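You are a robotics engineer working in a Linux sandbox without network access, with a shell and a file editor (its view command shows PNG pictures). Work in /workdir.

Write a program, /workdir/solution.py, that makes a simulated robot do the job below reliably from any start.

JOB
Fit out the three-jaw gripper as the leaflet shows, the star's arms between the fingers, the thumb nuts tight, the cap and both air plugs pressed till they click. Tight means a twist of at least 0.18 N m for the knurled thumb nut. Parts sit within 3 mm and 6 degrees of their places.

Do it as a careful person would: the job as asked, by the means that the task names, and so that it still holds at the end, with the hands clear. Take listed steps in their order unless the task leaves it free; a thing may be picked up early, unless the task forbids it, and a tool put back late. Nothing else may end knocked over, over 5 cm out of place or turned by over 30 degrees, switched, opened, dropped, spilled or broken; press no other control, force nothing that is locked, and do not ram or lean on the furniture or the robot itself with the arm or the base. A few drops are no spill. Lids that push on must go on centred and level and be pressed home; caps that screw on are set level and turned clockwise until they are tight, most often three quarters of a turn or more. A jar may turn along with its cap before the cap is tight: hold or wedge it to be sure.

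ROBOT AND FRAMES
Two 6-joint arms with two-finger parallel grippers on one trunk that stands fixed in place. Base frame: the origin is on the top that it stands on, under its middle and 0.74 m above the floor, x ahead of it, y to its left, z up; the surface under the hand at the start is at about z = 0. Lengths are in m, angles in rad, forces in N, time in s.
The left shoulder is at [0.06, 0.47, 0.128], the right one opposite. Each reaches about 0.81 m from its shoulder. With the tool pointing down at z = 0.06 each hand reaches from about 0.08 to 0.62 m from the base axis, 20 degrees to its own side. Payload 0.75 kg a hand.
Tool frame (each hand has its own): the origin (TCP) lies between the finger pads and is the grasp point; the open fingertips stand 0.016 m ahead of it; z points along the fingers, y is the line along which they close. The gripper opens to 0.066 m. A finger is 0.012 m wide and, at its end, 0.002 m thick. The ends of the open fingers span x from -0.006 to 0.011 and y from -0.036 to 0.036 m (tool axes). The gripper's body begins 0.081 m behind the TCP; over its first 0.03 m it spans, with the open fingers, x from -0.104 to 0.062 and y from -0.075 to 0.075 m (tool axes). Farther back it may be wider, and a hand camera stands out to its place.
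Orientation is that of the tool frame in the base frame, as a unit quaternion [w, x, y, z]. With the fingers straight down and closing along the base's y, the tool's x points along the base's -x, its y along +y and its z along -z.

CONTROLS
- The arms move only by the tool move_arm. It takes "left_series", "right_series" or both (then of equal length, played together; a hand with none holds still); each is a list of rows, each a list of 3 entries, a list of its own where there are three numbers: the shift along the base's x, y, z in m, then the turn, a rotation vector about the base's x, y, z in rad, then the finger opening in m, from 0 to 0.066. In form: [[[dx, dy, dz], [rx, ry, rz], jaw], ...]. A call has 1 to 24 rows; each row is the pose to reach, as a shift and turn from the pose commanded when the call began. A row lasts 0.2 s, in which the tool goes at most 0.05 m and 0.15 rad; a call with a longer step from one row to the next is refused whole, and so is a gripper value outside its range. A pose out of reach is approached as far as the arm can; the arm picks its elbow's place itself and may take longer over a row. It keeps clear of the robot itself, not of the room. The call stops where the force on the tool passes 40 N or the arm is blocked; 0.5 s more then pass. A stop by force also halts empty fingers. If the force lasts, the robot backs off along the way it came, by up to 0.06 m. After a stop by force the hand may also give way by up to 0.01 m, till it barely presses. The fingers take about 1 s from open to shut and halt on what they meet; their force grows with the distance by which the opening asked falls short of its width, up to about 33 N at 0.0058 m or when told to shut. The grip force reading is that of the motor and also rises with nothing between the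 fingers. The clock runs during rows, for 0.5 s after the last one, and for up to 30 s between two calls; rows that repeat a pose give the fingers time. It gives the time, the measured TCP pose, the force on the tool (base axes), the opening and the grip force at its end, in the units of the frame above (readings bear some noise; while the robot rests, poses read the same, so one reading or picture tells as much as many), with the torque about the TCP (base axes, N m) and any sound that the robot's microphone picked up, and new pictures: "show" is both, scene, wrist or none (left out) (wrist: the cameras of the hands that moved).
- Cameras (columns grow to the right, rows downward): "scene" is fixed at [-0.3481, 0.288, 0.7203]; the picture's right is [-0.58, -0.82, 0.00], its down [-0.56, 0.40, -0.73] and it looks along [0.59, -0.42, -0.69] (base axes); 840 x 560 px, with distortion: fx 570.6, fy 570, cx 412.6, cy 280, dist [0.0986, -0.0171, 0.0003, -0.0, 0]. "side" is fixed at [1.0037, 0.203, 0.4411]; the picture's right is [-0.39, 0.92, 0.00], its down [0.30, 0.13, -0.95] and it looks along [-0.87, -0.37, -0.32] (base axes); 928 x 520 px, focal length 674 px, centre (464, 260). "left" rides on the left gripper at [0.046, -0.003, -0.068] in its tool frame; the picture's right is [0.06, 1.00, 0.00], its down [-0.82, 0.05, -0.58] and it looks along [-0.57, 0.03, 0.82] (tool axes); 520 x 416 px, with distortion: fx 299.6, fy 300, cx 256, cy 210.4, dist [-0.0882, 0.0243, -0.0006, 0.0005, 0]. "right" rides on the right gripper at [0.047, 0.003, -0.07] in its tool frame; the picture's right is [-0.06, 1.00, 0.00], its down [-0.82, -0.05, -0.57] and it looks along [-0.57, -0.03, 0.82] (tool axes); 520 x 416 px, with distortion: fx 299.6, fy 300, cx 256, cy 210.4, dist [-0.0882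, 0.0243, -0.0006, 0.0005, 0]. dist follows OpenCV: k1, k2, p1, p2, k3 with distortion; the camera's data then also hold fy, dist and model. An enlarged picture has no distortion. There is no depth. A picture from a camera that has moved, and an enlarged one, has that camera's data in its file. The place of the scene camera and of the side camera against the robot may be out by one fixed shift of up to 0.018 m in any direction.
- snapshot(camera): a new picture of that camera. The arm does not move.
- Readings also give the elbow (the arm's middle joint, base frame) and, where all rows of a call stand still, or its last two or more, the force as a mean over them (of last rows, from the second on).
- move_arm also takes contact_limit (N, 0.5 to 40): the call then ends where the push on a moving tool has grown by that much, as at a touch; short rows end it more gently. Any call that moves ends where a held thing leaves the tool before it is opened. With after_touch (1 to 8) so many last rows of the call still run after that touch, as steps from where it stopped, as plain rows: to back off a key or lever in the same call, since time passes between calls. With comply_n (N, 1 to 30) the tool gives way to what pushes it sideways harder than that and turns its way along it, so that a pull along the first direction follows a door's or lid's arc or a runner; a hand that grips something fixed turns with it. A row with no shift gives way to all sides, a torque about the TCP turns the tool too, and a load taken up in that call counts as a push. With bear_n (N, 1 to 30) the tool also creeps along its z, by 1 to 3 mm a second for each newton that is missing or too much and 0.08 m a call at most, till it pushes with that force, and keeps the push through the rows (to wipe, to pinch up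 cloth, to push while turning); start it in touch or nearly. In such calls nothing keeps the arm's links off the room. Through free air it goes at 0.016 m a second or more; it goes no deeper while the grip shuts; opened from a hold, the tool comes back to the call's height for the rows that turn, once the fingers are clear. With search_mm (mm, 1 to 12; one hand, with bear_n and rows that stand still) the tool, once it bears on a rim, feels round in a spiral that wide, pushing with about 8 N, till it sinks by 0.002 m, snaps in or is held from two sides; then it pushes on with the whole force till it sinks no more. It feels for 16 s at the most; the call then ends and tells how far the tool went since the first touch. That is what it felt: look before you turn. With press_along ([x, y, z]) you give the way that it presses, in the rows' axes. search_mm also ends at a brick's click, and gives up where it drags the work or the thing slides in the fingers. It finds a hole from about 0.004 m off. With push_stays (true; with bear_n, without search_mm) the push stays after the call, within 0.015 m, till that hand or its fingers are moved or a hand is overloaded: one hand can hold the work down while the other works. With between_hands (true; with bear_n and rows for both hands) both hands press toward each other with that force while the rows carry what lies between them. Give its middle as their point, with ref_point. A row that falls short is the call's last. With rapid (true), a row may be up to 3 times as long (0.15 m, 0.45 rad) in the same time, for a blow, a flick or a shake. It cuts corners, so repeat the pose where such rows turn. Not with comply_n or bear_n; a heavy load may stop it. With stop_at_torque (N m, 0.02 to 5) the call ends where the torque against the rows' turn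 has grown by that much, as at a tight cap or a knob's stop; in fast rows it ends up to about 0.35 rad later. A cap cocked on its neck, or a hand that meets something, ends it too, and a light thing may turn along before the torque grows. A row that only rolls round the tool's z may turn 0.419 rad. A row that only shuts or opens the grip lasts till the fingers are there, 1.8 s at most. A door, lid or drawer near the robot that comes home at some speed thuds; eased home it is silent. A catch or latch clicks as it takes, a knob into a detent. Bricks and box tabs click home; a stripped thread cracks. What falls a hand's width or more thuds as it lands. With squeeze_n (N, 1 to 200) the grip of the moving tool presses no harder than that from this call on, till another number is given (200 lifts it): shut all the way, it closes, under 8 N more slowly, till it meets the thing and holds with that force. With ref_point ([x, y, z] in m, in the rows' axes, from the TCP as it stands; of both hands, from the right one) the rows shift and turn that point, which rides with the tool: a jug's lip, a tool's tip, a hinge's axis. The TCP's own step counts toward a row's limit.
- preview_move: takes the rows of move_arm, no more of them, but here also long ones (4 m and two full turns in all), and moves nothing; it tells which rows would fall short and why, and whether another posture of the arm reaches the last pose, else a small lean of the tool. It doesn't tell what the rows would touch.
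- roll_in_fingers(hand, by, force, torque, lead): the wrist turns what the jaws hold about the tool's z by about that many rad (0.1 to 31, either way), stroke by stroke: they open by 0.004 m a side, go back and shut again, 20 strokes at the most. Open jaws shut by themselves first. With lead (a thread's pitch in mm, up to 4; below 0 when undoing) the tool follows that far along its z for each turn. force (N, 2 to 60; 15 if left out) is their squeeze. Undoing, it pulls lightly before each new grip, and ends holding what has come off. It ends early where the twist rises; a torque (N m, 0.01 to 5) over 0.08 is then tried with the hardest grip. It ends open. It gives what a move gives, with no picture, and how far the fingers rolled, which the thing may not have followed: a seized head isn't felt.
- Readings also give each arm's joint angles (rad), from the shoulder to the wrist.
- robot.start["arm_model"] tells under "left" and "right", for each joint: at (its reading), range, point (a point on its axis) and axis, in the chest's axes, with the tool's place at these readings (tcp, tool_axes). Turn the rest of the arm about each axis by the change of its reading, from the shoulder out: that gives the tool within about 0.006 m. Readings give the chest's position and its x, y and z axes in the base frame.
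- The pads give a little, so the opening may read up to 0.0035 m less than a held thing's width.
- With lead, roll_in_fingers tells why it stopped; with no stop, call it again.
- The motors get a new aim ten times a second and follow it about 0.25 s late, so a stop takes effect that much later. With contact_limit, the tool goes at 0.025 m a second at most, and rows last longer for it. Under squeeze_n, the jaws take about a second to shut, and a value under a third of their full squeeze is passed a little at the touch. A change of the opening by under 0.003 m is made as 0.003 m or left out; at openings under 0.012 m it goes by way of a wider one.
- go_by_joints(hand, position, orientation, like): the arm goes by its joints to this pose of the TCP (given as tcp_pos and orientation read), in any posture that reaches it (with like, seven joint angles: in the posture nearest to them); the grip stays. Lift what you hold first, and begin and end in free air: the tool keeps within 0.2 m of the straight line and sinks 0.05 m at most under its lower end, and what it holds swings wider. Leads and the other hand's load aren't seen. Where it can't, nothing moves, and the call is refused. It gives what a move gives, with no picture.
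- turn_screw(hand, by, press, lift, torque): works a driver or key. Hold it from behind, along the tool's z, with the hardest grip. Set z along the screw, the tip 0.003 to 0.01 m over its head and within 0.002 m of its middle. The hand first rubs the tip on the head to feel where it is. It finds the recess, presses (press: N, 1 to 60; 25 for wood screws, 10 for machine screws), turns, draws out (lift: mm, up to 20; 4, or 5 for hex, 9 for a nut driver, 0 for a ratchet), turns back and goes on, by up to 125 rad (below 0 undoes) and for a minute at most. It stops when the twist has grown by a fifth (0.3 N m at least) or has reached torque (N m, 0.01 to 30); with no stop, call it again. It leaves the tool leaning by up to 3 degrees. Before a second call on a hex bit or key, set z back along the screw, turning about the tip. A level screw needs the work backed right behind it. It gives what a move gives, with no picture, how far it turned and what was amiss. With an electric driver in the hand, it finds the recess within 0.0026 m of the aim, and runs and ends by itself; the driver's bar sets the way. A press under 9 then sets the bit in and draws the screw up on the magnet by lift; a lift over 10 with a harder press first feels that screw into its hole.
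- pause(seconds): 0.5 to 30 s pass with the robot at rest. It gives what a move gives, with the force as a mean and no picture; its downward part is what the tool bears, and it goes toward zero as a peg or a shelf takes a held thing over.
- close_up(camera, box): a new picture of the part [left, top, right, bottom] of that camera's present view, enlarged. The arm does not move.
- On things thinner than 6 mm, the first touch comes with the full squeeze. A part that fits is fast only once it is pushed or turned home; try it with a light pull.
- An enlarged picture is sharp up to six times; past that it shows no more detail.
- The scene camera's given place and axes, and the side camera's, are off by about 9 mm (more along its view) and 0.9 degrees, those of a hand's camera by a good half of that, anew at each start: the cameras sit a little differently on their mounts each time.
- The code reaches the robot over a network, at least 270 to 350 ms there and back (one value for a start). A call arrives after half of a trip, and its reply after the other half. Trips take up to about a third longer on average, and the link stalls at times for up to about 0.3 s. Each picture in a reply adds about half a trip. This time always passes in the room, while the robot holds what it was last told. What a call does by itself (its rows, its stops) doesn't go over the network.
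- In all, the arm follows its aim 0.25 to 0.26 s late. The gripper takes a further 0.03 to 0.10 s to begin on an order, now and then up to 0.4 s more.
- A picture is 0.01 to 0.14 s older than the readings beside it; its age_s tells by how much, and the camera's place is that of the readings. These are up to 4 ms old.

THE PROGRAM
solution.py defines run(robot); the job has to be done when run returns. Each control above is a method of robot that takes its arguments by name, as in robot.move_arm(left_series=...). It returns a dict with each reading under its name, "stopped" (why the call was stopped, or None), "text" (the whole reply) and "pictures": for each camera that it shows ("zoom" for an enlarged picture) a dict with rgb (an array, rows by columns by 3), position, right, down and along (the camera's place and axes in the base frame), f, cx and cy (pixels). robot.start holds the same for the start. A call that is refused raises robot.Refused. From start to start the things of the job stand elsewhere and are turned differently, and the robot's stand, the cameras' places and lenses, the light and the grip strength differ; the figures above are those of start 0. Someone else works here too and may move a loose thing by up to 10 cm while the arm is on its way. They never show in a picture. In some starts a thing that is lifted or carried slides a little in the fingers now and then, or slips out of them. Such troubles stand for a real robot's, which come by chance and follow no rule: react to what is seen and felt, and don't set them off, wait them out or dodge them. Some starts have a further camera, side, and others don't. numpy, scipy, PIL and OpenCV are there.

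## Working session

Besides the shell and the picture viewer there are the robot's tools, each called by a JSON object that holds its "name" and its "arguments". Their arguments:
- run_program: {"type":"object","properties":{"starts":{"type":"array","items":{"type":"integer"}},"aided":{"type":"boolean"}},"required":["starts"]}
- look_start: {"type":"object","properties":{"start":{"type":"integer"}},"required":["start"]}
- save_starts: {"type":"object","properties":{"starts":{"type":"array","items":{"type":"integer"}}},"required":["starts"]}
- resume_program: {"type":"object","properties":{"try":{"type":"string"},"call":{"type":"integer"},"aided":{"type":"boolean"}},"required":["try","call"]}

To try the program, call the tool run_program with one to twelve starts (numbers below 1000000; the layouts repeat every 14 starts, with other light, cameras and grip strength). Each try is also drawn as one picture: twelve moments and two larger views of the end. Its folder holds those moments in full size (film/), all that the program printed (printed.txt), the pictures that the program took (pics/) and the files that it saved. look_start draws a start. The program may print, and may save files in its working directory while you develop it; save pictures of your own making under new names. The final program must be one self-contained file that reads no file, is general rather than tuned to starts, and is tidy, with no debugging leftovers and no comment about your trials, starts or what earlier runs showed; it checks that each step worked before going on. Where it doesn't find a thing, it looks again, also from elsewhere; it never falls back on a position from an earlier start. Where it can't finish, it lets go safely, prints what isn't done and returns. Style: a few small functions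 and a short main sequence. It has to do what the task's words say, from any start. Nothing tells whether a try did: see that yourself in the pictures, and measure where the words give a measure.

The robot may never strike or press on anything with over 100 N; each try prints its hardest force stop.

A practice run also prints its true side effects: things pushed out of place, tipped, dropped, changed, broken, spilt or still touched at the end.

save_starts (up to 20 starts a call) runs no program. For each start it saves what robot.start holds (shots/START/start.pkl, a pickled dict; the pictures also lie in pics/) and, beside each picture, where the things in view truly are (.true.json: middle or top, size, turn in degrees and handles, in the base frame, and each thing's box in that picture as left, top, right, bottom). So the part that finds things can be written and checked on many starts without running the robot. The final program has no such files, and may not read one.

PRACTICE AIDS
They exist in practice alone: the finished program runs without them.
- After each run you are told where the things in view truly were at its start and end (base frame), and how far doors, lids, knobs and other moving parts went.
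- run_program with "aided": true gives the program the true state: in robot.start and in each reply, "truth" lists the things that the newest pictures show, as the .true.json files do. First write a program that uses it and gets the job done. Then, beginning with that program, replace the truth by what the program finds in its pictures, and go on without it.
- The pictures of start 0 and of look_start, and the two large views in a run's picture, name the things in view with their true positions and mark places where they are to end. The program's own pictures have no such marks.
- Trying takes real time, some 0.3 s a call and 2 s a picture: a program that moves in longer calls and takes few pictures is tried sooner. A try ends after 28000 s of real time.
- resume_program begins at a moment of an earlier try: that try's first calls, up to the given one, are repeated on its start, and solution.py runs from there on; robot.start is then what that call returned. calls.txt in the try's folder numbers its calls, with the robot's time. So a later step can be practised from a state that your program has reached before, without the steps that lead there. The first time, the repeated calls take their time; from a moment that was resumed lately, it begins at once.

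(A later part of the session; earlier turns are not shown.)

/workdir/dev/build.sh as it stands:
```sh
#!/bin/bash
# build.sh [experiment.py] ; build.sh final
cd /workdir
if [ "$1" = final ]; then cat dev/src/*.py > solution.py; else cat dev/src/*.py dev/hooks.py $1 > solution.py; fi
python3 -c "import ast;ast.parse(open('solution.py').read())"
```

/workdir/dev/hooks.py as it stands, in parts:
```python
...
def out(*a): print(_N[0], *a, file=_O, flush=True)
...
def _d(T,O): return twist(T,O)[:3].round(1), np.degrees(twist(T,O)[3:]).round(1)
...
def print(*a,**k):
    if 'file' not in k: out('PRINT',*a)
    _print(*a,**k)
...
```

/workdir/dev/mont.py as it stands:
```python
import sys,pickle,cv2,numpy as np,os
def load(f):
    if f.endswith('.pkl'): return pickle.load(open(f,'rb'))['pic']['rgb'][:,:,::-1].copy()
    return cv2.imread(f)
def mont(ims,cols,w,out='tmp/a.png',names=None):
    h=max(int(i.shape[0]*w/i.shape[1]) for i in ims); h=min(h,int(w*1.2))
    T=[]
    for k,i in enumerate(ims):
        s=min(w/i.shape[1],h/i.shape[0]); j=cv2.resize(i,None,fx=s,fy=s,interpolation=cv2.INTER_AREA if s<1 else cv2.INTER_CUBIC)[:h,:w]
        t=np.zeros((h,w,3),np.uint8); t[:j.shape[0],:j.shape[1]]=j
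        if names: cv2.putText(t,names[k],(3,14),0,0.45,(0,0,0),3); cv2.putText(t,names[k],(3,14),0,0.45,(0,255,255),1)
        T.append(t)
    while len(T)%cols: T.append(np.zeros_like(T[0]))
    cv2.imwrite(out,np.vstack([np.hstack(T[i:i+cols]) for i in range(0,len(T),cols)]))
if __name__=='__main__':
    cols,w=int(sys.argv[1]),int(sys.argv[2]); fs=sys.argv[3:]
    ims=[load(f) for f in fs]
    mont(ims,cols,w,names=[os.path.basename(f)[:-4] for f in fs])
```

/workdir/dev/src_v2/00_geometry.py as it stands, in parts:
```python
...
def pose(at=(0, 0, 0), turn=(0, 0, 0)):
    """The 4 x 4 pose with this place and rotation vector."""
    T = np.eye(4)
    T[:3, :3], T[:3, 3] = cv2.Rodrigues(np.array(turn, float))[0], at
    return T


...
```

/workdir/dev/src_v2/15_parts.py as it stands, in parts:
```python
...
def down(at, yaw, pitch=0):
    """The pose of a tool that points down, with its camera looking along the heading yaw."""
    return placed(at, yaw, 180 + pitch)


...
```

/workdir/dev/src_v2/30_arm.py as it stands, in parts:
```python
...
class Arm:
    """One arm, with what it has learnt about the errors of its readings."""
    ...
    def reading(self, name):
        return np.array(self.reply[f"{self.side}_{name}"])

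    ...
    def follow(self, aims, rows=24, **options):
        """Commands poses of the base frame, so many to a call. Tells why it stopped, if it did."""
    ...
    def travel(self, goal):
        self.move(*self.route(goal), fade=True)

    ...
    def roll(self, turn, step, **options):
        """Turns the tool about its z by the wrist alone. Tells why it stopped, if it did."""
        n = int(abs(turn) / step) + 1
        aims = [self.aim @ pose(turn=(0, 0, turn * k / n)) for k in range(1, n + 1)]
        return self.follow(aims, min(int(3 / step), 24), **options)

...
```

```bash
cd /workdir; cat dev/src/70_work* dev/src/80_screw* dev/src/90_main* dev/hooks.py
```

```text
# ---------------------------------------------------------------- handling

def sight(arm, part, guesses, span, doubt, others=(), axes=None):
    """A part's pose in the world from a close-up, given rough poses, and how well it matches."""
    picture, view = arm.look(apply(guesses[0], part.middle), part.size + 2 * span), inv(arm.camera)
    axes, covers = view if axes is None else view @ axes, arm.covers(others)
    found = search(picture, part.model, [view @ T for T in guesses], grid(axes, span, 1), .8)
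    T, match = best(fit(picture, part.model, T, doubt, 2.5, covers, axes) for T in [view @ guesses[0]] + found)
    return arm.camera @ T, match


def inspect(arm):
    """Finds how the held part sits in the fingers."""
    part, held = arm.held
    if arm.gap < 5:
        raise Failed(f"the {part.name} slipped out")
    guesses = [arm.tool @ placed(PAD, 0, pitch) @ pose(-PAD) @ held for pitch in (0, -12, 12, -25, 25)]
    T, match = sight(arm, part, guesses, 5, (2, 1, 2, 2, 5, 2), axes=arm.tool)
    if match > .25:
        arm.held = part, inv(arm.tool) @ T


def trim(bench, at):
    """Makes the world agree with the chuck as the hand sees it now near a point."""
    arm = bench.arm
    picture = arm.look(at, 110)
    others = bench.fixtures()[2:] + [(part.model, arm.tool @ T) for part, T in filter(None, [arm.held])]
    T, match = fit(picture, CHUCK, inv(arm.camera), (3, 3, 3, .3, .3, .3), 3, arm.covers(others))
    if match > .3:
        arm.base = inv(arm.camera @ T) @ arm.base


def pick(bench, arm, grip, width, thing, T):
    """Takes a thing that was last seen at T."""
    part = thing.part
    bench.use(arm).jaw = width + 16
    arm.travel(T @ grip @ pose((0, 0, -55)))
    bench.loose.remove(thing)
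    seen = recognise(bench, part, thing.middle, apply(T, part.points)[:, 2].min(), T)
    if seen is None:
        raise Failed(f"the {part.name} is no longer there")
    now = min((seen.pose @ twin for twin in part.twins), key=lambda now: angle(now, T))
    if angle(now, T) > 15 or norm(seen.middle - thing.middle) > 15:
        bench.loose.append(seen)
        return False
    tool = now @ grip
    arm.move(tool @ pose((0, 0, -22)))
    arm.settle(tool @ pose((0, 0, -22)), 2.5, 3)
    arm.move(tool @ pose((0, 0, -5)), step=6)
    arm.settle(tool, 1.2)
    if arm.tool[2, 3] > tool[2, 3] + 3.5:
        bench.bumps.append(apply(arm.tool, [(3, side * (arm.gap + 1) / 2, 14) for side in (1, -1)]))
        raise Failed(f"the fingers met something beside the {part.name}")
    arm.ease()
    arm.grip(0)
    if not -4.5 < arm.gap - width < 3.5:
        raise Failed(f"the fingers did not close well on the {part.name}")
    arm.held = part, inv(arm.tool) @ now
    arm.rise(40)
    inspect(arm)
    return True


def let_go(arm):
    """Opens the fingers a little and leaves upward."""
    arm.ease()
    arm.held = None
    arm.grip(min(arm.gap + 18, OPEN))
    arm.rise(45)


def set_down(bench, target):
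    """Puts the held part on the table."""
    arm = bench.arm
    part, tool = arm.held[0], target @ inv(arm.held[1])
    arm.travel(raised(tool, 25))
    inspect(arm)
    tool = target @ inv(arm.held[1])
    arm.move(raised(tool, 6), step=6)
    arm.settle(raised(tool, -2), 1.5)
    bench.loose.append(Thing(part, arm.tool @ arm.held[1]))
    let_go(arm)


def steer(arm, goal, sink, slack):
    """A step down that also draws the held part to within slack of the upright line through its goal."""
    T = arm.tool @ arm.held[1]
    miss = twist(goal, T)
    shift = .6 * miss[:2] * max(1 - slack / (norm(miss[:2]) + 1e-6), 0)
    arm.move(pose(T[:3, 3] + (*shift, -sink), .6 * miss[3:]) @ pose(-T[:3, 3]) @ arm.tool)


def lower(arm, goal):
    """Brings the held part down into its place. Tells whether it got there, and clicked if it has to."""
    part, clicks, waits = arm.held[0], arm.clicks, 0
    for _ in range(50):
        at = (arm.tool @ arm.held[1])[:3, 3]
        over, home = at[2] - part.entry, at[2] < goal[2, 3] + (5 if part.push else 2.5)
        if part.push and arm.clicks > clicks:
            return True
        if arm.push > ((part.push or 8) if home else TOUCH):
            return home and not part.push
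        if arm.gap < 5:
            break
        wait = 0 < over < 5 and norm(at[:2] - goal[:2, 3]) > .6 and waits < 8
        waits += wait
        steer(arm, goal, .3 if wait else 5 if over > 10 else 2.5 if over > -3 else 3.5, .6 * (over < -3))
    return False


def insert(bench, goal):
    """Fits the held part to the chuck, and lets go of it."""
    arm, part = bench.arm, bench.arm.held[0]
    mouth = np.r_[goal[:2, 3], part.entry]
    arm.travel(raised(goal, part.entry + 38 - goal[2, 3]) @ inv(arm.held[1]))
    arm.move(raised(goal, part.entry + 22 - goal[2, 3]) @ inv(arm.held[1]))
    for aside in (0, 0, 1.2, -1.2):
        inspect(arm)
        trim(bench, mouth)
        if lower(arm, pose(arm.tool[:3, 0] * (aside, aside, 0)) @ goal):
            return let_go(arm)
        arm.ease()
        arm.rise(part.entry + 18 - (arm.tool @ arm.held[1])[2, 3])
    raise Failed(f"the {part.name} does not go in")


def seated(bench, part, goal, travel=0):
    """Looks whether a part sits at its goal, or up to travel mm lower. If it sits badly, it counts as loose."""
    guesses = [raised(goal, -drop) for drop in range(0, travel + 1, 3)]
    T, match = sight(bench.arm, part, guesses, 4, (3, 3, 4, 3, 3, 5), bench.fixtures())
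    turned = lean(T) if len(part.twins) > 3 else min(angle(T @ twin, goal) for twin in part.twins)
    if match > .4 and (norm(T[:2, 3] - goal[:2, 3]) > 3.5 or T[2, 3] > goal[2, 3] + 3.5 or turned > 5):
        bench.loose.append(Thing(part, T))
        return False
    return match > .2


def overlook(bench):
    """Takes the hand to where its camera sees the whole chuck."""
    arm = bench.arm
    arm.jaw = OPEN
    arm.travel(placed((20, 0, 0), arm.outward((0, 0))) @ down((-10, 0, 215), 0))
    trim(bench, (0, 0, 90))


def free_hand(bench):
    """After a failure: puts down what the hand holds, and forgets what may have been disturbed."""
    arm = bench.arm
    if arm.held and arm.gap > 5:
        part, held = arm.held
        for rest in part.rests:
            places = [(T, obstacles(bench), None) for T in free_places(bench, part, rest)]
            for _, target, _ in choices(arm, places, inv(held), round(arm.gap))[:1]:
                return set_down(bench, target)
    arm.held = None
    if arm.tool[2, 3] < TRAVEL - 30:
        let_go(arm)


def bring(bench, part, goal):
    """One go at a step: fits a part, or moves it to where that can be done. Tells whether it is fitted."""
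    if not bench.loose_ones(part):
        survey(bench, part)
    things = bench.loose_ones(part)
    if not things:
        raise Failed(f"no {part.name} was found")
    way = plan(bench, things, [goal @ twin for twin in part.twins])
    if way:
        if not pick(bench, *way[:-1]):
            return False
        insert(bench, way[-1])
        if not seated(bench, part, goal):
            raise Failed(f"the {part.name} does not sit well")
        return True
    for rest in part.rests:
        way = plan(bench, things, free_places(bench, part, rest))
        if way:
            if pick(bench, *way[:-1]):
                set_down(bench, way[-1])
            return False
    bench.loose = [thing for thing in bench.loose if thing not in things]
    raise Failed(f"no hand can take the {part.name}")


# ---------------------------------------------------------------- screwing

TIGHT = .25, .36    # readings of the wrist's torque, friction included, that are enough and ample
ASTRIDE = 37        # the opening with which the fingers go round a nut


def take_stand(bench, nut):
    """Brings a hand down round a nut. Gives its pose there, and how far it can roll back and forth."""
    around, at = obstacles(bench), nut[:3, 3] + (0, 0, 32)
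    stands = [(effort(arm, T, 26, *around), arm, T) for arm in bench.arms
              for T in [down(at, yaw) for yaw in range(0, 360, 15)]]
    for cost, arm, tool in sorted(stands, key=lambda one: one[0])[:16]:
        if cost < np.inf and bench.use(arm).allows(tool):
            break
    else:
        raise Failed("no hand can reach the nut")
    arm.jaw = ASTRIDE
    arm.travel(raised(tool, 44))
    trim(bench, nut[:3, 3])
    arm.settle(raised(tool, 26), 2, 3)
    arm.move(raised(tool, 5), step=6)
    arm.settle(tool, 1.2)
    ends = []
    for way in (-1, 1):
        turns = [turn for turn in way * np.arange(.2, 3, .2) if abs(arm.wrist + turn) < 2.9]
        turns = [pose(turn=(0, 0, turn)) for turn in turns]
        own = [effort(arm, tool @ turn, 26, *around) < np.inf for turn in turns]
        clear = min((own + [False]).index(False), arm.clear_rows([arm.aim @ turn for turn in turns]))
        ends.append(way * .2 * clear)
    return tool, ends


def tighten(arm):
    """Turns the held nut on in a few small steps. Tells whether it has borne enough torque."""
    peak = 0
    for _ in range(4):
        arm.roll(.035, 1)
        peak = max(peak, arm.reading("wrist_torque")[2])
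        if peak > TIGHT[1]:
            break
    arm.roll(-.035, 1)
    return peak > TIGHT[0]


def screw(bench, nut):
    """Screws down a nut that rests on its stud, stroke by stroke, until it is tight at this pose."""
    tool, (back, forth) = take_stand(bench, nut)
    arm, turned, stopped = bench.arm, 0, None
    if forth - back < .5:
        raise Failed("there is no room to turn the nut")
    first, last = arm.wrist + back, arm.wrist + forth
    while turned < (THREAD + 3) * 2 * np.pi:
        arm.roll(first - arm.wrist, .4)
        arm.settle(tool @ pose(turn=(0, 0, back)), 1.2, 4)
        arm.grip(0)
        if not 20 < arm.gap < 29:
            raise Failed("the nut is not on its stud")
        if stopped:
            stopped = None
            if tighten(arm):
                let_go(arm)
                if sight(arm, NUT, [nut, raised(nut, 4)], 4, (3, 3, 4, 3, 3, 5), bench.fixtures())[0][2, 3] > nut[2, 3] + 3:
                    raise Failed("the nut is stuck above its seat")
                return
        else:
            if not turned:
                arm.follow([raised(arm.aim, -3)])
            slow = turned + last - first > (THREAD - .5) * 2 * np.pi
            stopped = arm.roll(last - arm.wrist, .12 if slow else .3, stop_at_torque=.2)
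            if stopped and "torque" not in stopped:
                raise Failed(f"the {arm.side} arm {stopped}")
        turned += max(arm.wrist - first, .5)
        arm.grip(ASTRIDE)
    raise Failed("the nut does not become tight")


# ---------------------------------------------------------------- the job

def do_step(bench, part, goal):
    """Fits one part, with several goes at it."""
    travel, there, failure = THREAD * (part is NUT), False, None
    for _ in range(8):
        try:
            if failure:
                print(f"Trying again: {failure}.")
                free_hand(bench)
                overlook(bench)
                there, failure = seated(bench, part, goal, travel), None
            there = there or bring(bench, part, goal)
            if there and travel:
                screw(bench, raised(goal, -travel))
            if there:
                return bench.fitted.append(Thing(part, raised(goal, -travel)))
        except Failed as error:
            failure = error
    raise Failed(f"the {part.name} could not be fitted")


def run(robot):
    left, right = arms = Arm(robot, "left"), Arm(robot, "right")
    right.park()
    calibrate(left, None)
    left.park()
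    calibrate(right, left)
    bench = Bench(arms)
    try:
        for part, goal in STEPS:
            do_step(bench, part, goal)
    except Failed as failure:
        print(f"Stopped: {failure}. Not done:", ", ".join(part.name for part, _ in STEPS[len(bench.fitted):]))
    bench.arm.park()

# ======== dev hooks
import pickle as _pk, time as _tm, traceback as _tb, os as _os
np.set_printoptions(precision=2, suppress=True, linewidth=220)
_O = open('out.txt', 'w'); _N = [0, 0]; _T0=_tm.time()
def out(*a): print(_N[0], *a, file=_O, flush=True)
_R = open('raw.pkl', 'wb'); _call0 = Arm.call
PARTS={p.name:p for p in (SPRING,STAR,CAP,FINGER,NUT,PLUG)}
START=int(_os.getcwd().split('start')[-1]); _B=[None]; _S=[]
def _things(l): return [(t.part.name,t.pose) for t in l]
def _call(self, control, **k):
    r = _call0(self, control, **k); _N[0] += 1
    _pk.dump((_N[0], self.side, control, k, {a: b for a, b in r.items() if a not in ('pictures',)}), _R); _R.flush()
    for c, p in r.get('pictures', {}).items():
        b=_B[0]
        _pk.dump(dict(pic=p, side=self.side, tool=self.tool, eye=self.eye, gap=self.gap, base=self.base, held=None if self.held is None else (self.held[0].name, self.held[1]), truth=r.get('truth'), table=self.table, bench=b and dict(base=b.base,loose=_things(b.loose),fitted=_things(b.fitted))), open(f'p{_N[0]:04d}.pkl', 'wb'))
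    if control=='preview_move' and 'every row' not in r['text']: out('   ? ',r['text'][:150])
    if control not in ('snapshot', 'close_up', 'preview_move'):
        extra = [l for l in r['text'].split('\n') if not l.startswith(('left_', 'right_', 'chest', 'time', 'left joints', 'right joints', 'stops so far', 'stopped'))]
        T = self.tool
        out('   .', self.side[0], len(k[self.side+'_series']), 't%.0f' % r['time'], T[:3, 3].round(1), np.degrees(T[:2, 2]).round(1), 'F', self.reading('contact_force'), 'tz%.2f'%self.reading('wrist_torque')[2], 'w%.0f'%np.degrees(self.wrist), 'gap %.1f' % self.gap, (r['stopped'] or '')[:70], ' | '.join(extra)[:170])
    return r
Arm.call = _call
_fit0 = fit; _F = open('fits.pkl', 'wb'); _M=[]
def fit(picture, model, guess, doubt, reach, covers=(), axes=None):
    T, m = _fit0(picture, model, guess, doubt, reach, covers, axes); _M.append(round(float(m),2))
    _pk.dump((_N[0], next((n for n, p in PARTS.items() if p.model is model), 'chuck' if model is CHUCK else 'other'), guess, T, m), _F); _F.flush()
    return T, m
def _wrap(name,before=None,after=None):
    f=globals()[name]
    def g(*a,**k):
        s=before(*a,**k) if before else None; _M.clear()
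        r=f(*a,**k)
        if after: after(s,r,*a,**k)
        return r
    globals()[name]=g
def _d(T,O): return twist(T,O)[:3].round(1), np.degrees(twist(T,O)[3:]).round(1)
def _ps(T): return f'{T[:3,3].round(1)} lean {lean(T):.0f} yaw {heading(T[:,0]):.0f}'
_wrap('recognise',None,lambda s,r,b,p,at,fl,e=None: out('RECOG',p.name,at.round(),r and _ps(r.pose),_M,'' if e is None or not r else _d(r.pose,e)))
_wrap('inspect',lambda a:a.held[1],lambda s,r,a: out('inspect',max(_M),a.held[1][:3,3].round(1),*_d(a.held[1],s)))
_wrap('trim',lambda b,at:b.arm.base,lambda s,r,b,at: out('trim',_M,(apply(b.arm.base@inv(s),at)-at).round(1),_d(b.arm.base,s)[1]))
_wrap('steer',None,lambda s,r,a,g,*_: out('at',*_d(a.tool@a.held[1],g)))
_wrap('lower',None,lambda s,r,a,g: out('LOWER',a.held[0].name,r))
_wrap('sight',None,lambda s,r,a,p,g,*x,**k: a.held or out('SIGHT',p.name,round(r[1],2),*_d(r[0],g[0])))
_wrap('plan',lambda *a:_tm.process_time(),lambda s,r,b,t,g: out('PLAN',t[0].part.name,'cpu %.0f'%(_tm.process_time()-s),r and (r[0].side,'tilt %.0f/%.0f'%(180-lean(r[4]@r[1]),180-lean(r[5]@r[1])),'from',_ps(r[4]),'to',_ps(r[5]))))
_wrap('take_stand',None,lambda s,r,b,n: out('STAND',b.arm.side,np.degrees([b.arm.wrist,*r[1]]).round()))
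_wrap('tighten',None,lambda s,r,a: out('TIGHTEN',r))
_wrap('scan',None,lambda s,r,b: (out('SCAN',[t.part.name for t in b.loose]),np.save('ground.npy',b.ground)))
def _step(b,p,g):
    _B[0]=b; out('STEP',p.name,g[:3,3].round(),'wall %.0f cpu %.0f'%(_tm.time()-_T0,_tm.process_time()))
    _pk.dump(dict(arms=[{k:v for k,v in a.__dict__.items() if k not in('robot','wide','held','reply')} for a in b.arms],arm=b.arms.index(b.arm),base=b.base,loose=_things(b.loose),fitted=_things(b.fitted),ground=b.ground,n=_N[0],start=_S[0]),open(f'ck_{len(b.fitted)}.pkl','wb'))
_wrap('do_step',_step)
_print=print
def print(*a,**k):
    if 'file' not in k: out('PRINT',*a)
    _print(*a,**k)
def restore(robot,f):
    st=_pk.load(open(f,'rb')); now=robot.start; s0=st['start']
    _S[0]=s0; robot.start=s0; arms=[Arm(robot,'left'),Arm(robot,'right')]; robot.start=now
    for a,d in zip(arms,st['arms']): a.__dict__.update(d); a.reply={**s0,**now}
    b=Bench(arms); b.arm=arms[st['arm']]; b.base=st['base']; b.ground=st['ground']; _B[0]=b
    b.loose,b.fitted=([Thing(PARTS[n],T) for n,T in st[k]] for k in ('loose','fitted'))
    return b
_run0=run
def run(robot):
    _S.append(robot.start)
    try: (globals().get('experiment') or _run0)(robot)
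    except Exception: out('CRASH',_tb.format_exc()); raise
    finally: out('END wall %.0f cpu %.0f'%(_tm.time()-_T0,_tm.process_time()))
```

```bash
cd /workdir; cat dev/sum.sh dev/tq.sh dev/show.sh; cat dev/off.py; ls runs | tail -20; df -h . | tail -1
```

```text
#!/bin/bash
# sum.sh RUN : one compact line per event
for d in /workdir/runs/$1_start*; do echo -n "== ${d##*_}: "; awk '
/ STEP /{printf "| %s@%s ",$3,$1} / LOWER .*False/{printf "x "} / TIGHTEN /{printf "T%s ",substr($3,1,1)} / STAND /{printf "S%s ",substr($3,1,1)}
/ PLAN /{printf "P%s ",($6=="None")?"0":substr($6,3,1) ($8 ~ /^0\/0/ ? "" : substr($8,1,length($8)-2))} / PRINT /{$1="";$2="";gsub(/Trying again: /,"");printf "<%s> ",substr($0,3,60)} / CRASH/{printf "CRASH "} / END /{print "END",$1,$4}' $d/out.txt; done
#!/bin/bash
# torque history per nut
for d in /workdir/runs/$1_start*; do echo -n "${d##*_}:"; sed -E 's/\[[^]]*\]//g' $d/out.txt | awk '/ STAND /{printf "\n   "; on=1; tot=0; pw=""} / STEP /{on=0} on&&$2=="."{for(i=1;i<=NF;i++){if($i~/^tz/)t=substr($i,3); if($i~/^w-?[0-9]/)w=substr($i,2); if($i=="gap")g=$(i+1)}; if(g<30&&pw!=""&&w>pw)tot+=w-pw; if($0~/torque grew/)printf " S@%.1f",tot/360; else if(g<30&&pg<30&&$4==1&&w-pw>=0&&w-pw<5)printf " %s",t; pw=w; pg=g} / TIGHTEN /{printf " %s;",substr($3,1,1)}'; echo; done
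#!/bin/bash
# compact log: merges 'at' lines into preceding move
awk '/^[0-9]+ at /{sub(/^[0-9]+ at/,"");printf " @%s",$0;next}{printf "\n%s",$0}END{print ""}' $1 | sed -E 's/ +/ /g; s/\[ /[/g; s/ \]/]/g; s/ tilt / /; s/ move / /' | cut -c1-${2:-190}
"""offline helpers: from off import *"""
import glob,pickle,sys,os,time
sys.path.insert(0,'/workdir/dev')
for _f in sorted(glob.glob('/workdir/dev/src/*.py')): exec(compile(open(_f).read(),_f,'exec'),globals())
np.set_printoptions(precision=2,suppress=True,linewidth=200)
from mont import mont
def loadp(f):
    d=pickle.load(open(f,'rb')); d['P']=Picture(d['pic']); d['cam']=d['tool']@d['eye']; return d
def draw(P,items,s=2,covers=(),img=None):
    im=cv2.resize(P.rgb[:,:,::-1],None,fx=s,fy=s,interpolation=cv2.INTER_CUBIC) if img is None else img
    for k,(model,T) in enumerate(items):
        S=seen_edges(model,T,covers)
        if not len(S): continue
        at=P.project(apply(T,S[:,:3]))
        for u in at[P.shows(at)]: cv2.circle(im,(int(((u[0]+.5)*s-.5)*16),int(((u[1]+.5)*s-.5)*16)),14,[(255,0,255),(0,255,0),(0,128,255),(255,255,0)][k%4],-1,cv2.LINE_AA,4)
    return im
def fits(run):
    f=open(run+'/fits.pkl','rb'); o=[]
    while 1:
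        try:o.append(pickle.load(f))
        except EOFError: return o
def cov(d): return [(fingers(d['gap']-1),inv(d['eye']))]
import json
TN={'green spring':'spring','pusher star':'star','gripper finger':'finger','red cap':'cap','knurled thumb nut':'nut','blue air plug':'plug'}
PARTS={p.name:p for p in (SPRING,STAR,CAP,FINGER,NUT,PLUG)}
def truth(s):
    d={}
    for f in glob.glob(f'/workdir/shots/{s%14}/pics/*.true.json'):
        for t in json.load(open(f))['things']: d[(t['name'],tuple(t['centre']))]=t
    return [(TN.get(t['name'],t['name']),np.array(t['centre'])*1000,t) for t in d.values()]
def raw(run):
    f=open(run+'/raw.pkl','rb'); o=[]
    while 1:
        try:o.append(pickle.load(f))
        except EOFError: return o
class _R: pass
def replay(run):
    """yield n, arm (with aim), args for each move"""
    ck=pickle.load(open(run+'/ck_0.pkl','rb')); r=_R(); r.start=ck['start']; arms={s:Arm(r,s) for s in('left','right')}
    for n,side,c,k,rep in raw(run):
        if c!='move_arm': continue
        a=arms[side]; a.reply=rep; row=k[side+'_series'][-1]
        if rep['stopped']: a.aim=a.read
        else:
            T=pose(turn=row[1])@a.aim; T[:3,3]=a.aim[:3,3]+np.multiply(row[0],1000); a.aim=T
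        yield n,a,k
015_start34
015_start40
016_start28
016_start32
016_start33
016_start34
016_start40
016_start41
017_start28
017_start29
017_start30
017_start31
017_start33
017_start35
017_start36
017_start37
017_start38
017_start39
017_start40
017_start41
/dev/vda        252G  6.5G   75G   8% /
```

```bash
cd /workdir; dev/sum.sh 017 | cut -c1-700; dev/tq.sh 017
```

```text
== start28: | spring@34 Pr | star@117 Pr | cap@156 Pl | finger@197 Pr | finger@237 Pr | finger@286 Pr | nut@327 Pl10/10 Sr <the right arm stopped in row 4 (right hand): the arm was blo> Sr TT | nut@470 Pl Sl TT | nut@588 Pl20/20 Sr TT | plug@705 Pl10/10 | plug@758 Pl10/10 END 813 1829
== start29: | spring@34 Pl | star@98 Pr20/20 | cap@187 Pl10/10 | finger@236 Pr | finger@275 Pr10/10 | finger@322 Pr | nut@359 Pl10/10 Sr TT | nut@487 Pl10/10 Sl TT | nut@610 Pl20/20 Sr TF TF TT | plug@757 Pl10/10 | plug@811 Pl10/10 END 861 2062
== start30: | spring@34 Pr10/10 | star@104 Pr | cap@137 Pl | finger@178 Pr10/10 | finger@220 Pr | finger@255 Pr <the fingers did not close well on the finger.> | nut@271 Pl Sl TF TF TT | nut@406 Pl Sr <the right arm refused: row 1 steps farther than a row can; n> Sr <the right arm refused: row 1 steps farther than a row can; n> Sr <the right arm refused: row 1 steps farther than a row can; n> Sr <the right arm refused: row 1 steps farther than a row can; n> Sr <the right arm refused: row 1 steps farther than a row can; n> Sr <the right arm refused: row 1 steps farther than a row can; n> Sr <the right arm refused: row 1 steps farther than a row can; n> Sr <Stopped: the nut could not be fitted
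== start31: | spring@34 Pl | star@108 Pr | cap@145 Pl | finger@183 Pr10/10 x | finger@238 Pr | finger@275 Pr | nut@314 Pl Sl TT | nut@422 Pl Sr TT | nut@566 Pl10/10 Sr TF TT | plug@707 Pl x | plug@777 Pl x x x END 883 2018
== start33: | spring@31 Pl | star@101 Pr | cap@139 Pl | finger@172 Pr10/10 | finger@210 Pr20/20 | finger@257 Pr | nut@289 Pl Sl TF TF TF TF TT | nut@464 Pl Sl TT | nut@579 Pl10/10 Sr TT | plug@689 Pl | plug@737 Pl END 780 1680
== start35: | spring@32 Pl32/10 <the spring is no longer there.> Pl x <the left arm cannot reach [ 1. -5. 175.].> Pr10/10 | star@189 Pr | cap@227 Pl | finger@261 Pr <the right arm cannot reach [ 145. -308. 41.].> Pr | finger@321 Pr | finger@358 Pr | nut@400 Pl Sl TT | nut@505 Pl Sr TT | nut@649 Pl10/10 Sr TT | plug@768 Pl | plug@825 Pl END 870 2038
== start36: | spring@33 Pr10/10 | star@110 Pr | cap@143 Pl | finger@175 Pr | finger@214 Pr | finger@248 Pr | nut@282 Pl Sl TF TT | nut@405 Pl Sr TT | nut@539 Pl10/10 Sr TT | plug@645 Pl10/10 | plug@694 Pl END 742 1656
== start37: | spring@32 Pl10/10 | star@110 Pr | cap@149 Pl | finger@182 Pr10/10 | finger@224 Pr | finger@261 Pr | nut@294 Pl Sl TT | nut@404 Pl Sr TT | nut@546 Pl10/10 Sr TT | plug@675 Pl | plug@725 Pl END 766 1759
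== start38: | spring@34 Pl20/20 | star@120 <no star was found.> <no star was found.> <no star was found.> <no star was found.> <no star was found.> <no star was found.> <no star was found.> <Stopped: the star could not be fitted. Not done: star, cap, > END 583 1534
== start39: | spring@34 Pl | star@102 Pr | cap@141 Pl | finger@175 Pr10/10 | finger@217 Pr | finger@258 Pr | nut@296 Pl Sl TT | nut@409 Pl Sr TT | nut@545 Pl10/10 Sr TT | plug@648 Pl10/10 | plug@698 Pl END 743 1746
== start40: | spring@32 Pl x | star@128 Pr | cap@179 Pl | finger@209 Pr10/10 | finger@260 Pr | finger@299 Pr | nut@334 Pl Sl TT | nut@447 Pl Sl TT | nut@588 Pl Sr TT | plug@698 Pl | plug@748 Pl END 790 1761
== start41: | spring@32 Pl | star@106 Pr x x | cap@191 Pl | finger@225 Pr10/10 <the finger is no longer there.> Pr | finger@276 Pr | finger@314 Pr x | nut@387 Pl Sl TF TF TT | nut@522 Pl Sr TT | nut@658 Pl10/10 Sr TT | plug@778 Pl | plug@832 Pl x END 898 2061
start28:
    0.01
    -0.03 S@3.2 0.31 0.28 0.21 0.18 -0.22 T;
    0.00 S@3.6 0.29 0.33 0.19 0.09 T;
    -0.07 S@3.7 0.25 0.35 0.44 -0.05 T;
start29:
    0.05 S@3.6 0.21 0.26 0.15 0.12 -0.20 T;
    0.04 S@3.4 0.16 0.22 0.35 0.31 -0.12 T;
    0.05 S@3.8 0.25 0.20 0.10 0.10 -0.22 F; S@3.8 0.25 0.18 0.22 0.17 -0.23 F; S@3.8 0.26 0.21 0.19 0.16 -0.35 T;
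start30:
    -0.02 S@3.4 0.10 0.14 0.15 0.22 -0.19 F; S@3.4 0.21 0.21 0.20 0.21 -0.23 F; S@3.4 0.29 0.26 0.24 0.24 -0.25 T;
    0.01
   
   
   
   
   
   
   
start31:
    0.01 S@3.4 0.18 0.29 0.30 0.38 -0.11 T;
    -0.10 S@4.5 0.21 0.27 0.37 -0.05 T;
    -0.03 S@5.4 0.19 0.24 0.20 0.16 -0.18 F; S@5.4 0.40 -0.09 T;
start33:
    0.01 S@3.5 0.19 0.18 0.11 0.07 -0.28 F; S@3.5 0.17 0.19 0.14 0.07 F; S@3.5 0.24 0.19 0.18 0.16 -0.16 F; S@3.5 0.25 0.22 0.21 0.20 -0.21 F; S@3.5 0.26 0.23 0.20 0.25 -0.24 T;
    0.00 S@4.2 0.26 0.24 0.09 0.16 -0.22 T;
    0.04 S@3.5 0.32 0.32 0.37 -0.11 T;
start35:
    0.02 S@3.3 0.36 0.38 -0.07 T;
    0.06 S@6.1 0.30 0.28 0.37 -0.06 T;
    0.01 S@6.0 0.28 0.29 0.29 0.27 -0.21 T;
start36:
    -0.02 S@3.5 0.24 0.21 0.25 0.24 -0.17 F; S@3.5 0.17 0.22 0.26 0.28 -0.20 T;
    -0.01 S@6.2 0.32 0.29 0.18 0.24 -0.25 T;
    0.02 S@5.6 0.27 0.24 0.25 0.33 -0.04 T;
start37:
    0.02 S@3.5 0.17 0.23 0.22 0.30 -0.17 T;
    0.01 S@4.5 0.21 0.27 0.31 0.32 -0.08 T;
    0.01 S@4.5 0.26 0.22 0.21 0.21 -0.21 T;
start38:
start39:
    0.01 S@3.5 0.22 0.24 0.28 0.33 -0.12 T;
    -0.02 S@6.2 0.31 0.34 0.37 -0.12 T;
    0.00 S@5.6 0.12 0.18 0.27 0.34 -0.11 T;
start40:
    0.01 S@6.2 0.28 0.34 0.37 -0.08 T;
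    0.05 S@5.2 0.27 0.29 0.25 0.23 -0.08 T; -0.07
    0.02 S@5.8 0.21 0.26 0.28 0.27 -0.16 T;
start41:
    0.01 S@3.8 0.18 0.25 0.23 0.08 -0.23 F; S@3.8 0.21 0.12 0.09 0.14 -0.19 F; S@3.8 0.31 0.25 0.21 0.05 -0.22 T;
    -0.01 S@6.0 0.26 0.32 0.31 0.36 -0.11 T;
    -0.04 S@5.6 0.06 0.15 0.18 0.27 -0.16 T;
```

```bash
cd /workdir; ls runs/017_start38 | head -30; ls runs/017_start38/film; ls start0 start0/pics; ls runs/017_start28 | grep -v '^p0'
```

```text
calls.txt
ck_0.pkl
ck_1.pkl
film
film.png
fits.pkl
ground.npy
out.txt
p0005.pkl
p0007.pkl
p0010.pkl
p0012.pkl
p0015.pkl
p0018.pkl
p0022.pkl
p0024.pkl
p0026.pkl
p0028.pkl
p0031.pkl
p0034.pkl
p0036.pkl
p0037.pkl
p0038.pkl
p0039.pkl
p0040.pkl
p0041.pkl
p0042.pkl
p0043.pkl
p0044.pkl
p0045.pkl
00_0s.png
01_51s.png
02_100s.png
03_149s.png
04_215s.png
05_296s.png
06_469s.png
07_657s.png
08_858s.png
09_1010s.png
10_1184s.png
11_1328s.png
start0:
pics

start0/pics:
000_left.json
000_left.png
000_right.json
000_right.png
000_scene.json
000_scene.png
000_side.json
000_side.png
calls.txt
ck_0.pkl
ck_1.pkl
ck_10.pkl
ck_2.pkl
ck_3.pkl
ck_4.pkl
ck_5.pkl
ck_6.pkl
ck_7.pkl
ck_8.pkl
ck_9.pkl
film
film.png
fits.pkl
ground.npy
out.txt
pics
printed.txt
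raw.pkl
solution.py
```

```bash
cd /workdir; cat > dev/e30.py <<'E'

def experiment(robot):
    a=Arm(robot,'right')
    def prec(tag):
        zs=[a.read]
        for t in (1.5,-3,1.5):
            a.roll(t,.4); zs.append(a.read)
        out('PREC',tag,[ (np.degrees(T[:2,2]).round(1),T[:3,3].round(1)) for T in zs])
    def lag(tag):
        out('LAG',tag,*_d(a.aim,a.read))
    def sync(T):
        q=np.roll(Rotation.from_matrix(T[:3,:3]).as_quat(),1)
        r=robot.go_by_joints(hand='right',position=(T[:3,3]/1000).tolist(),orientation=q.tolist(),like=a.reading('joint angles').tolist())
        out('GO',r['time'],r['stopped'],[l for l in r['text'].split('\n') if not l.startswith(('left','right','chest'))])
        a.reply=r; a.aim=T
    a.travel(down((280,-200,200),20)); lag('first'); prec('first')
    rng=np.random.default_rng(0); home=a.aim
    for k in range(80):
        a.follow([pose(rng.normal(0,4,3))@home@pose(turn=rng.normal(0,.01,3))])
        if k%20==0: lag(k)
    a.follow([home]); lag('after'); prec('after')
    r0=a.read; sync(a.read); out('moved',*_d(a.read,r0)); lag('sync'); prec('sync')
    sync(home); lag('sync2'); prec('sync2')
    sync(home); lag('sync3')
E
dev/build.sh dev/e30.py; grep -h -m2 -A3 "as far as" runs/017_start30/out.txt | cut -c1-400; python3 - <<'E'
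import json,glob
for t in json.load(open(glob.glob('/workdir/shots/3/pics/*scene.true.json')[0]))['things']:
    if 'nut' in t['name']: print(t); break
E
```

```text
460    . r 1 t824 [-67.6  -1.8 130.5] [-1.  -2.7] F [ -0.3 -12.2  -3.1] tz-0.04 w-70 gap 37.0  right hand out of reach, approached as far as the arm can: row 1 (row 1: the arm would meet the robot's body; short by 0.003 m and 0.035 rad)
461    . r 1 t825 [-67.5  -1.6 130.6] [-1.  -2.7] F [ 0.3 -5.9  0.1] tz-0.03 w-70 gap 37.0  
462    . r 1 t826 [-67.5  -1.4 130.4] [-1.  -2.7] F [ 0.1 -6.9 -0.3] tz-0.06 w-70 gap 37.0  right hand out of reach, approached as far as the arm can: row 1 (row 1: the arm would meet the robot's body; short by 0.003 m and 0.035 rad)
463    . r 1 t827 [-67.5  -1.2 130.4] [-1.  -2.6] F [ 0.3 -6.1 -0.3] tz-0.05 w-70 gap 37.0  
464    . r 1 t828 [-67.3  -0.9 130.4] [-1.  -2.6] F [ 0.7 -6.7 -0.1] tz0.02 w-70 gap 23.3  
465    . r 1 t829 [-67.3  -0.9 130.6] [-1.  -2.6] F [ 0.6 -5.7 -0.5] tz0.01 w-70 gap 23.3  
{'name': 'knurled thumb nut', 'centre': [0.256, 0.114, 0.027], 'size': [0.026, 0.026, 0.03], 'yaw': 174.0, 'tilt': 0, 'foot_top_z': [0.012, 0.042], 'box': [435, 297, 450, 315]}
```

{"name": "run_program", "arguments": {"starts": [28]}}

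```text
start 28: the program ran to its end; ended at 123 s after 101 calls; force stops 0; side effects: none; picture: runs/019_start28/film.png
truly, at the start (base frame, m): green spring middle [0.323, -0.043, 0.009], turned 29.0 degrees; pusher star middle [-0.08, -0.138, 0.006], turned 93.0 degrees; gripper finger middle [0.239, -0.225, 0.015], turned 115.0 degrees; gripper finger middle [0.067, -0.192, 0.015], turned 172.0 degrees; gripper finger middle [0.015, -0.294, 0.015], turned 179.0 degrees; red cap middle [0.405, 0.039, 0.019], turned 114.0 degrees; knurled thumb nut middle [0.332, 0.067, 0.027], turned 114.0 degrees; knurled thumb nut middle [0.382, 0.09, 0.027], turned 114.0 degrees; knurled thumb nut middle [0.432, 0.113, 0.027], turned 114.0 degrees; blue air plug middle [0.095, 0.187, 0.027], turned 136.0 degrees; blue air plug middle [0.129, 0.223, 0.027], turned 136.0 degrees; parts board middle [0.394, 0.065, 0.01], turned 24.0 degrees; plug holder middle [0.112, 0.205, 0.013], turned 46.0 degrees; leaflet middle [-0.122, 0.173, 0.133], turned 44.0 degrees
truly, at the end (base frame, m): green spring middle [0.323, -0.043, 0.009], turned 29.0 degrees; pusher star middle [-0.08, -0.138, 0.006], turned 93.0 degrees; gripper finger middle [0.239, -0.225, 0.015], turned 115.0 degrees; gripper finger middle [0.067, -0.192, 0.015], turned 172.0 degrees; gripper finger middle [0.015, -0.294, 0.015], turned 179.0 degrees; red cap middle [0.405, 0.039, 0.019], turned 114.0 degrees; knurled thumb nut middle [0.332, 0.067, 0.027], turned 114.0 degrees; knurled thumb nut middle [0.382, 0.09, 0.027], turned 114.0 degrees; knurled thumb nut middle [0.432, 0.113, 0.027], turned 114.0 degrees; blue air plug middle [0.095, 0.187, 0.027], turned 136.0 degrees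; blue air plug middle [0.129, 0.223, 0.027], turned 136.0 degrees; parts board middle [0.394, 0.065, 0.01], turned 24.0 degrees; plug holder middle [0.112, 0.205, 0.013], turned 46.0 degrees; leaflet middle [-0.122, 0.173, 0.133], turned 44.0 degrees
```

```bash
cd /workdir; grep -E "LAG|PREC|GO|moved|CRASH" runs/019_start28/out.txt | sed 's/array//g' | cut -c1-330
```

```text
1 LAG first [-0.  -1.1  1.9] [ 0.4 -0.9  0.1]
5 PREC first [(([-0.9, -0.4]), ([ 280. , -198.9,  198.1])), (([-0.1, -1.6]), ([ 280.1, -201.5,  196.2])), (([-2. , -0.8]), ([ 277.7, -201.9,  197.3])), (([-1. , -0.3]), ([ 280.6, -200. ,  196.6]))]
6 LAG 0 [-0.2  0.1  6.1] [ 0.5 -1.  -0.2]
26 LAG 20 [ 1.3  4.  -5.3] [-0.2  0.1  0.4]
46 LAG 40 [ 4.4  3.7 -2.5] [-0.4  0.3 -0. ]
66 LAG 60 [0.5 2.9 3.3] [ 0.7 -0.9  0.2]
86 LAG after [2.3 1.4 5.3] [ 0.5 -0.7  0.1]
90 PREC after [(([-0.7, -0.5]), ([ 277.7, -201.4,  194.7])), (([-0.1, -1.6]), ([ 278.3, -203.6,  198.2])), (([-1.8, -0.5]), ([ 277.4, -203.1,  200. ])), (([-0.5, -0.1]), ([ 280.4, -201.1,  199.9]))]
90 GO 106.9 None ['time: 106.9']
90 moved [-0.2  0.2 -0.6] [-0.  -0.  -0.1]
90 LAG sync [ 0.2 -0.2  0.6] [0.  0.  0.1]
94 PREC sync [(([-0.5, -0.1]), ([ 280.2, -200.9,  199.3])), (([-0.5, -0.2]), ([ 280.1, -201.1,  198.9])), (([-0.8, -0.3]), ([ 279.6, -200.9,  197.9])), (([-0.7, -0.5]), ([ 279.4, -201.4,  197.2]))]
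94 GO 114.8 None ['time: 114.8']
94 LAG sync2 [-0.2  0.6  2.9] [ 0.4 -0.4 -0. ]
98 PREC sync2 [(([-0.4, -0.4]), ([ 280.2, -200.6,  197.1])), (([-0.6, -0.5]), ([ 279.8, -200.4,  196.8])), (([-0.4, -0.5]), ([ 279.7, -200.4,  196.7])), (([-0.3, -0.6]), ([ 279.7, -200.3,  196.6]))]
98 GO 122.7 None ['time: 122.7']
98 LAG sync3 [0.3 0.3 3.5] [ 0.6 -0.5 -0.2]
```

```bash
cd /workdir; for d in runs/017_start*; do echo -n "${d##*_} "; grep STAND $d/out.txt | head -4| sed -E 's/.*STAND//; s/ +/ /g' | tr '\n' ';'; echo; done; sed -n '88,97p' runs/019_start28/out.txt | cut -c1-100; grep -n "go_by" runs/019_start28/calls.txt | cut -c1-200; grep -B1 "go_by" runs/019_start28/calls.txt | cut -c1-60
```

```text
start28  right [ 37. -160. 126.]; right [ 38. -160. 126.]; left [ -9. -149. 160.]; right [ 1. -160. 160.];
start29  right [ 45. -160. 115.]; left [ -7. -149. 160.]; right [ -7. -149. 160.];
start30  left [ 16. -160. 149.]; right [ 56. -126. 103.]; right [ 57. -138. 92.]; right [ 57. -138. 92.];
start31  left [ 16. -160. 149.]; right [ 59. -126. 103.]; right [ -16. -149. 160.];
start33  left [ 22. -160. 138.]; left [ -53. -103. 160.]; right [ -20. -138. 160.];
start35  left [ 16. -160. 149.]; right [ 59. -115. 103.]; right [ -16. -149. 160.];
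start36  left [ 17. -160. 138.]; right [ 61. -115. 103.]; right [ -13. -149. 160.];
start37  left [ 18. -160. 138.]; right [ 58. -126. 103.]; right [ -17. -149. 160.];
start38 
start39  left [ 18. -160. 138.]; right [ 59. -115. 103.]; right [ -16. -149. 160.];
start40  left [ 13. -160. 149.]; left [-63. -92. 103.]; right [ -12. -149. 160.];
start41  left [ 15. -160. 149.]; right [ 58. -115. 103.]; right [ -17. -149. 160.];
82    . r 1 t94 [ 276.9 -195.7  196.4] [ 0.1 -0.6] F [6.1 7.9 2.2] tz0.00 w31 gap 66.0  
83    . r 1 t96 [ 274.4 -196.8  196.8] [-0.4 -0.8] F [ 0.9  1.5 -4.9] tz0.01 w31 gap 66.0  
84    . r 1 t97 [ 278.4 -200.6  187.5] [-0.5 -0.3] F [6.  8.5 2.5] tz-0.03 w31 gap 66.0  
85    . r 1 t98 [ 278.5 -198.1  190.1] [ 0.4 -0.3] F [ 1.6 -1.3 -5. ] tz0.00 w32 gap 66.0  
86    . r 1 t99 [ 277.7 -201.4  194.7] [-0.7 -0.5] F [-0.9 -1.5 -6.1] tz0.00 w31 gap 66.0  
86 LAG after [2.3 1.4 5.3] [ 0.5 -0.7  0.1]
87    . r 4 t101 [ 278.3 -203.6  198.2] [-0.1 -1.6] F [-3.4 -3.3 -4.7] tz0.03 w116 gap 66.0  
88    . r 7 t103 [ 277.1 -202.6  198.7] [-1.6 -0.5] F [-3.7 -2.9 -4.4] tz0.03 w-34 gap 66.0  
89    . r 1 t104 [ 277.4 -203.1  200. ] [-1.8 -0.5] F [-3.9 -3.9 -4.8] tz0.01 w-55 gap 66.0  
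90    . r 4 t106 [ 280.4 -201.1  199.9] [-0.5 -0.1] F [3.9 5.4 3.7] tz0.02 w30 gap 66.0  
91:91 106.9 s go_by_joints
96:96 114.8 s go_by_joints
101:101 122.7 s go_by_joints
90 105.8 s move_arm
91 106.9 s go_by_joints
--
95 113.7 s move_arm
96 114.8 s go_by_joints
--
100 121.7 s move_arm
101 122.7 s go_by_joints
```

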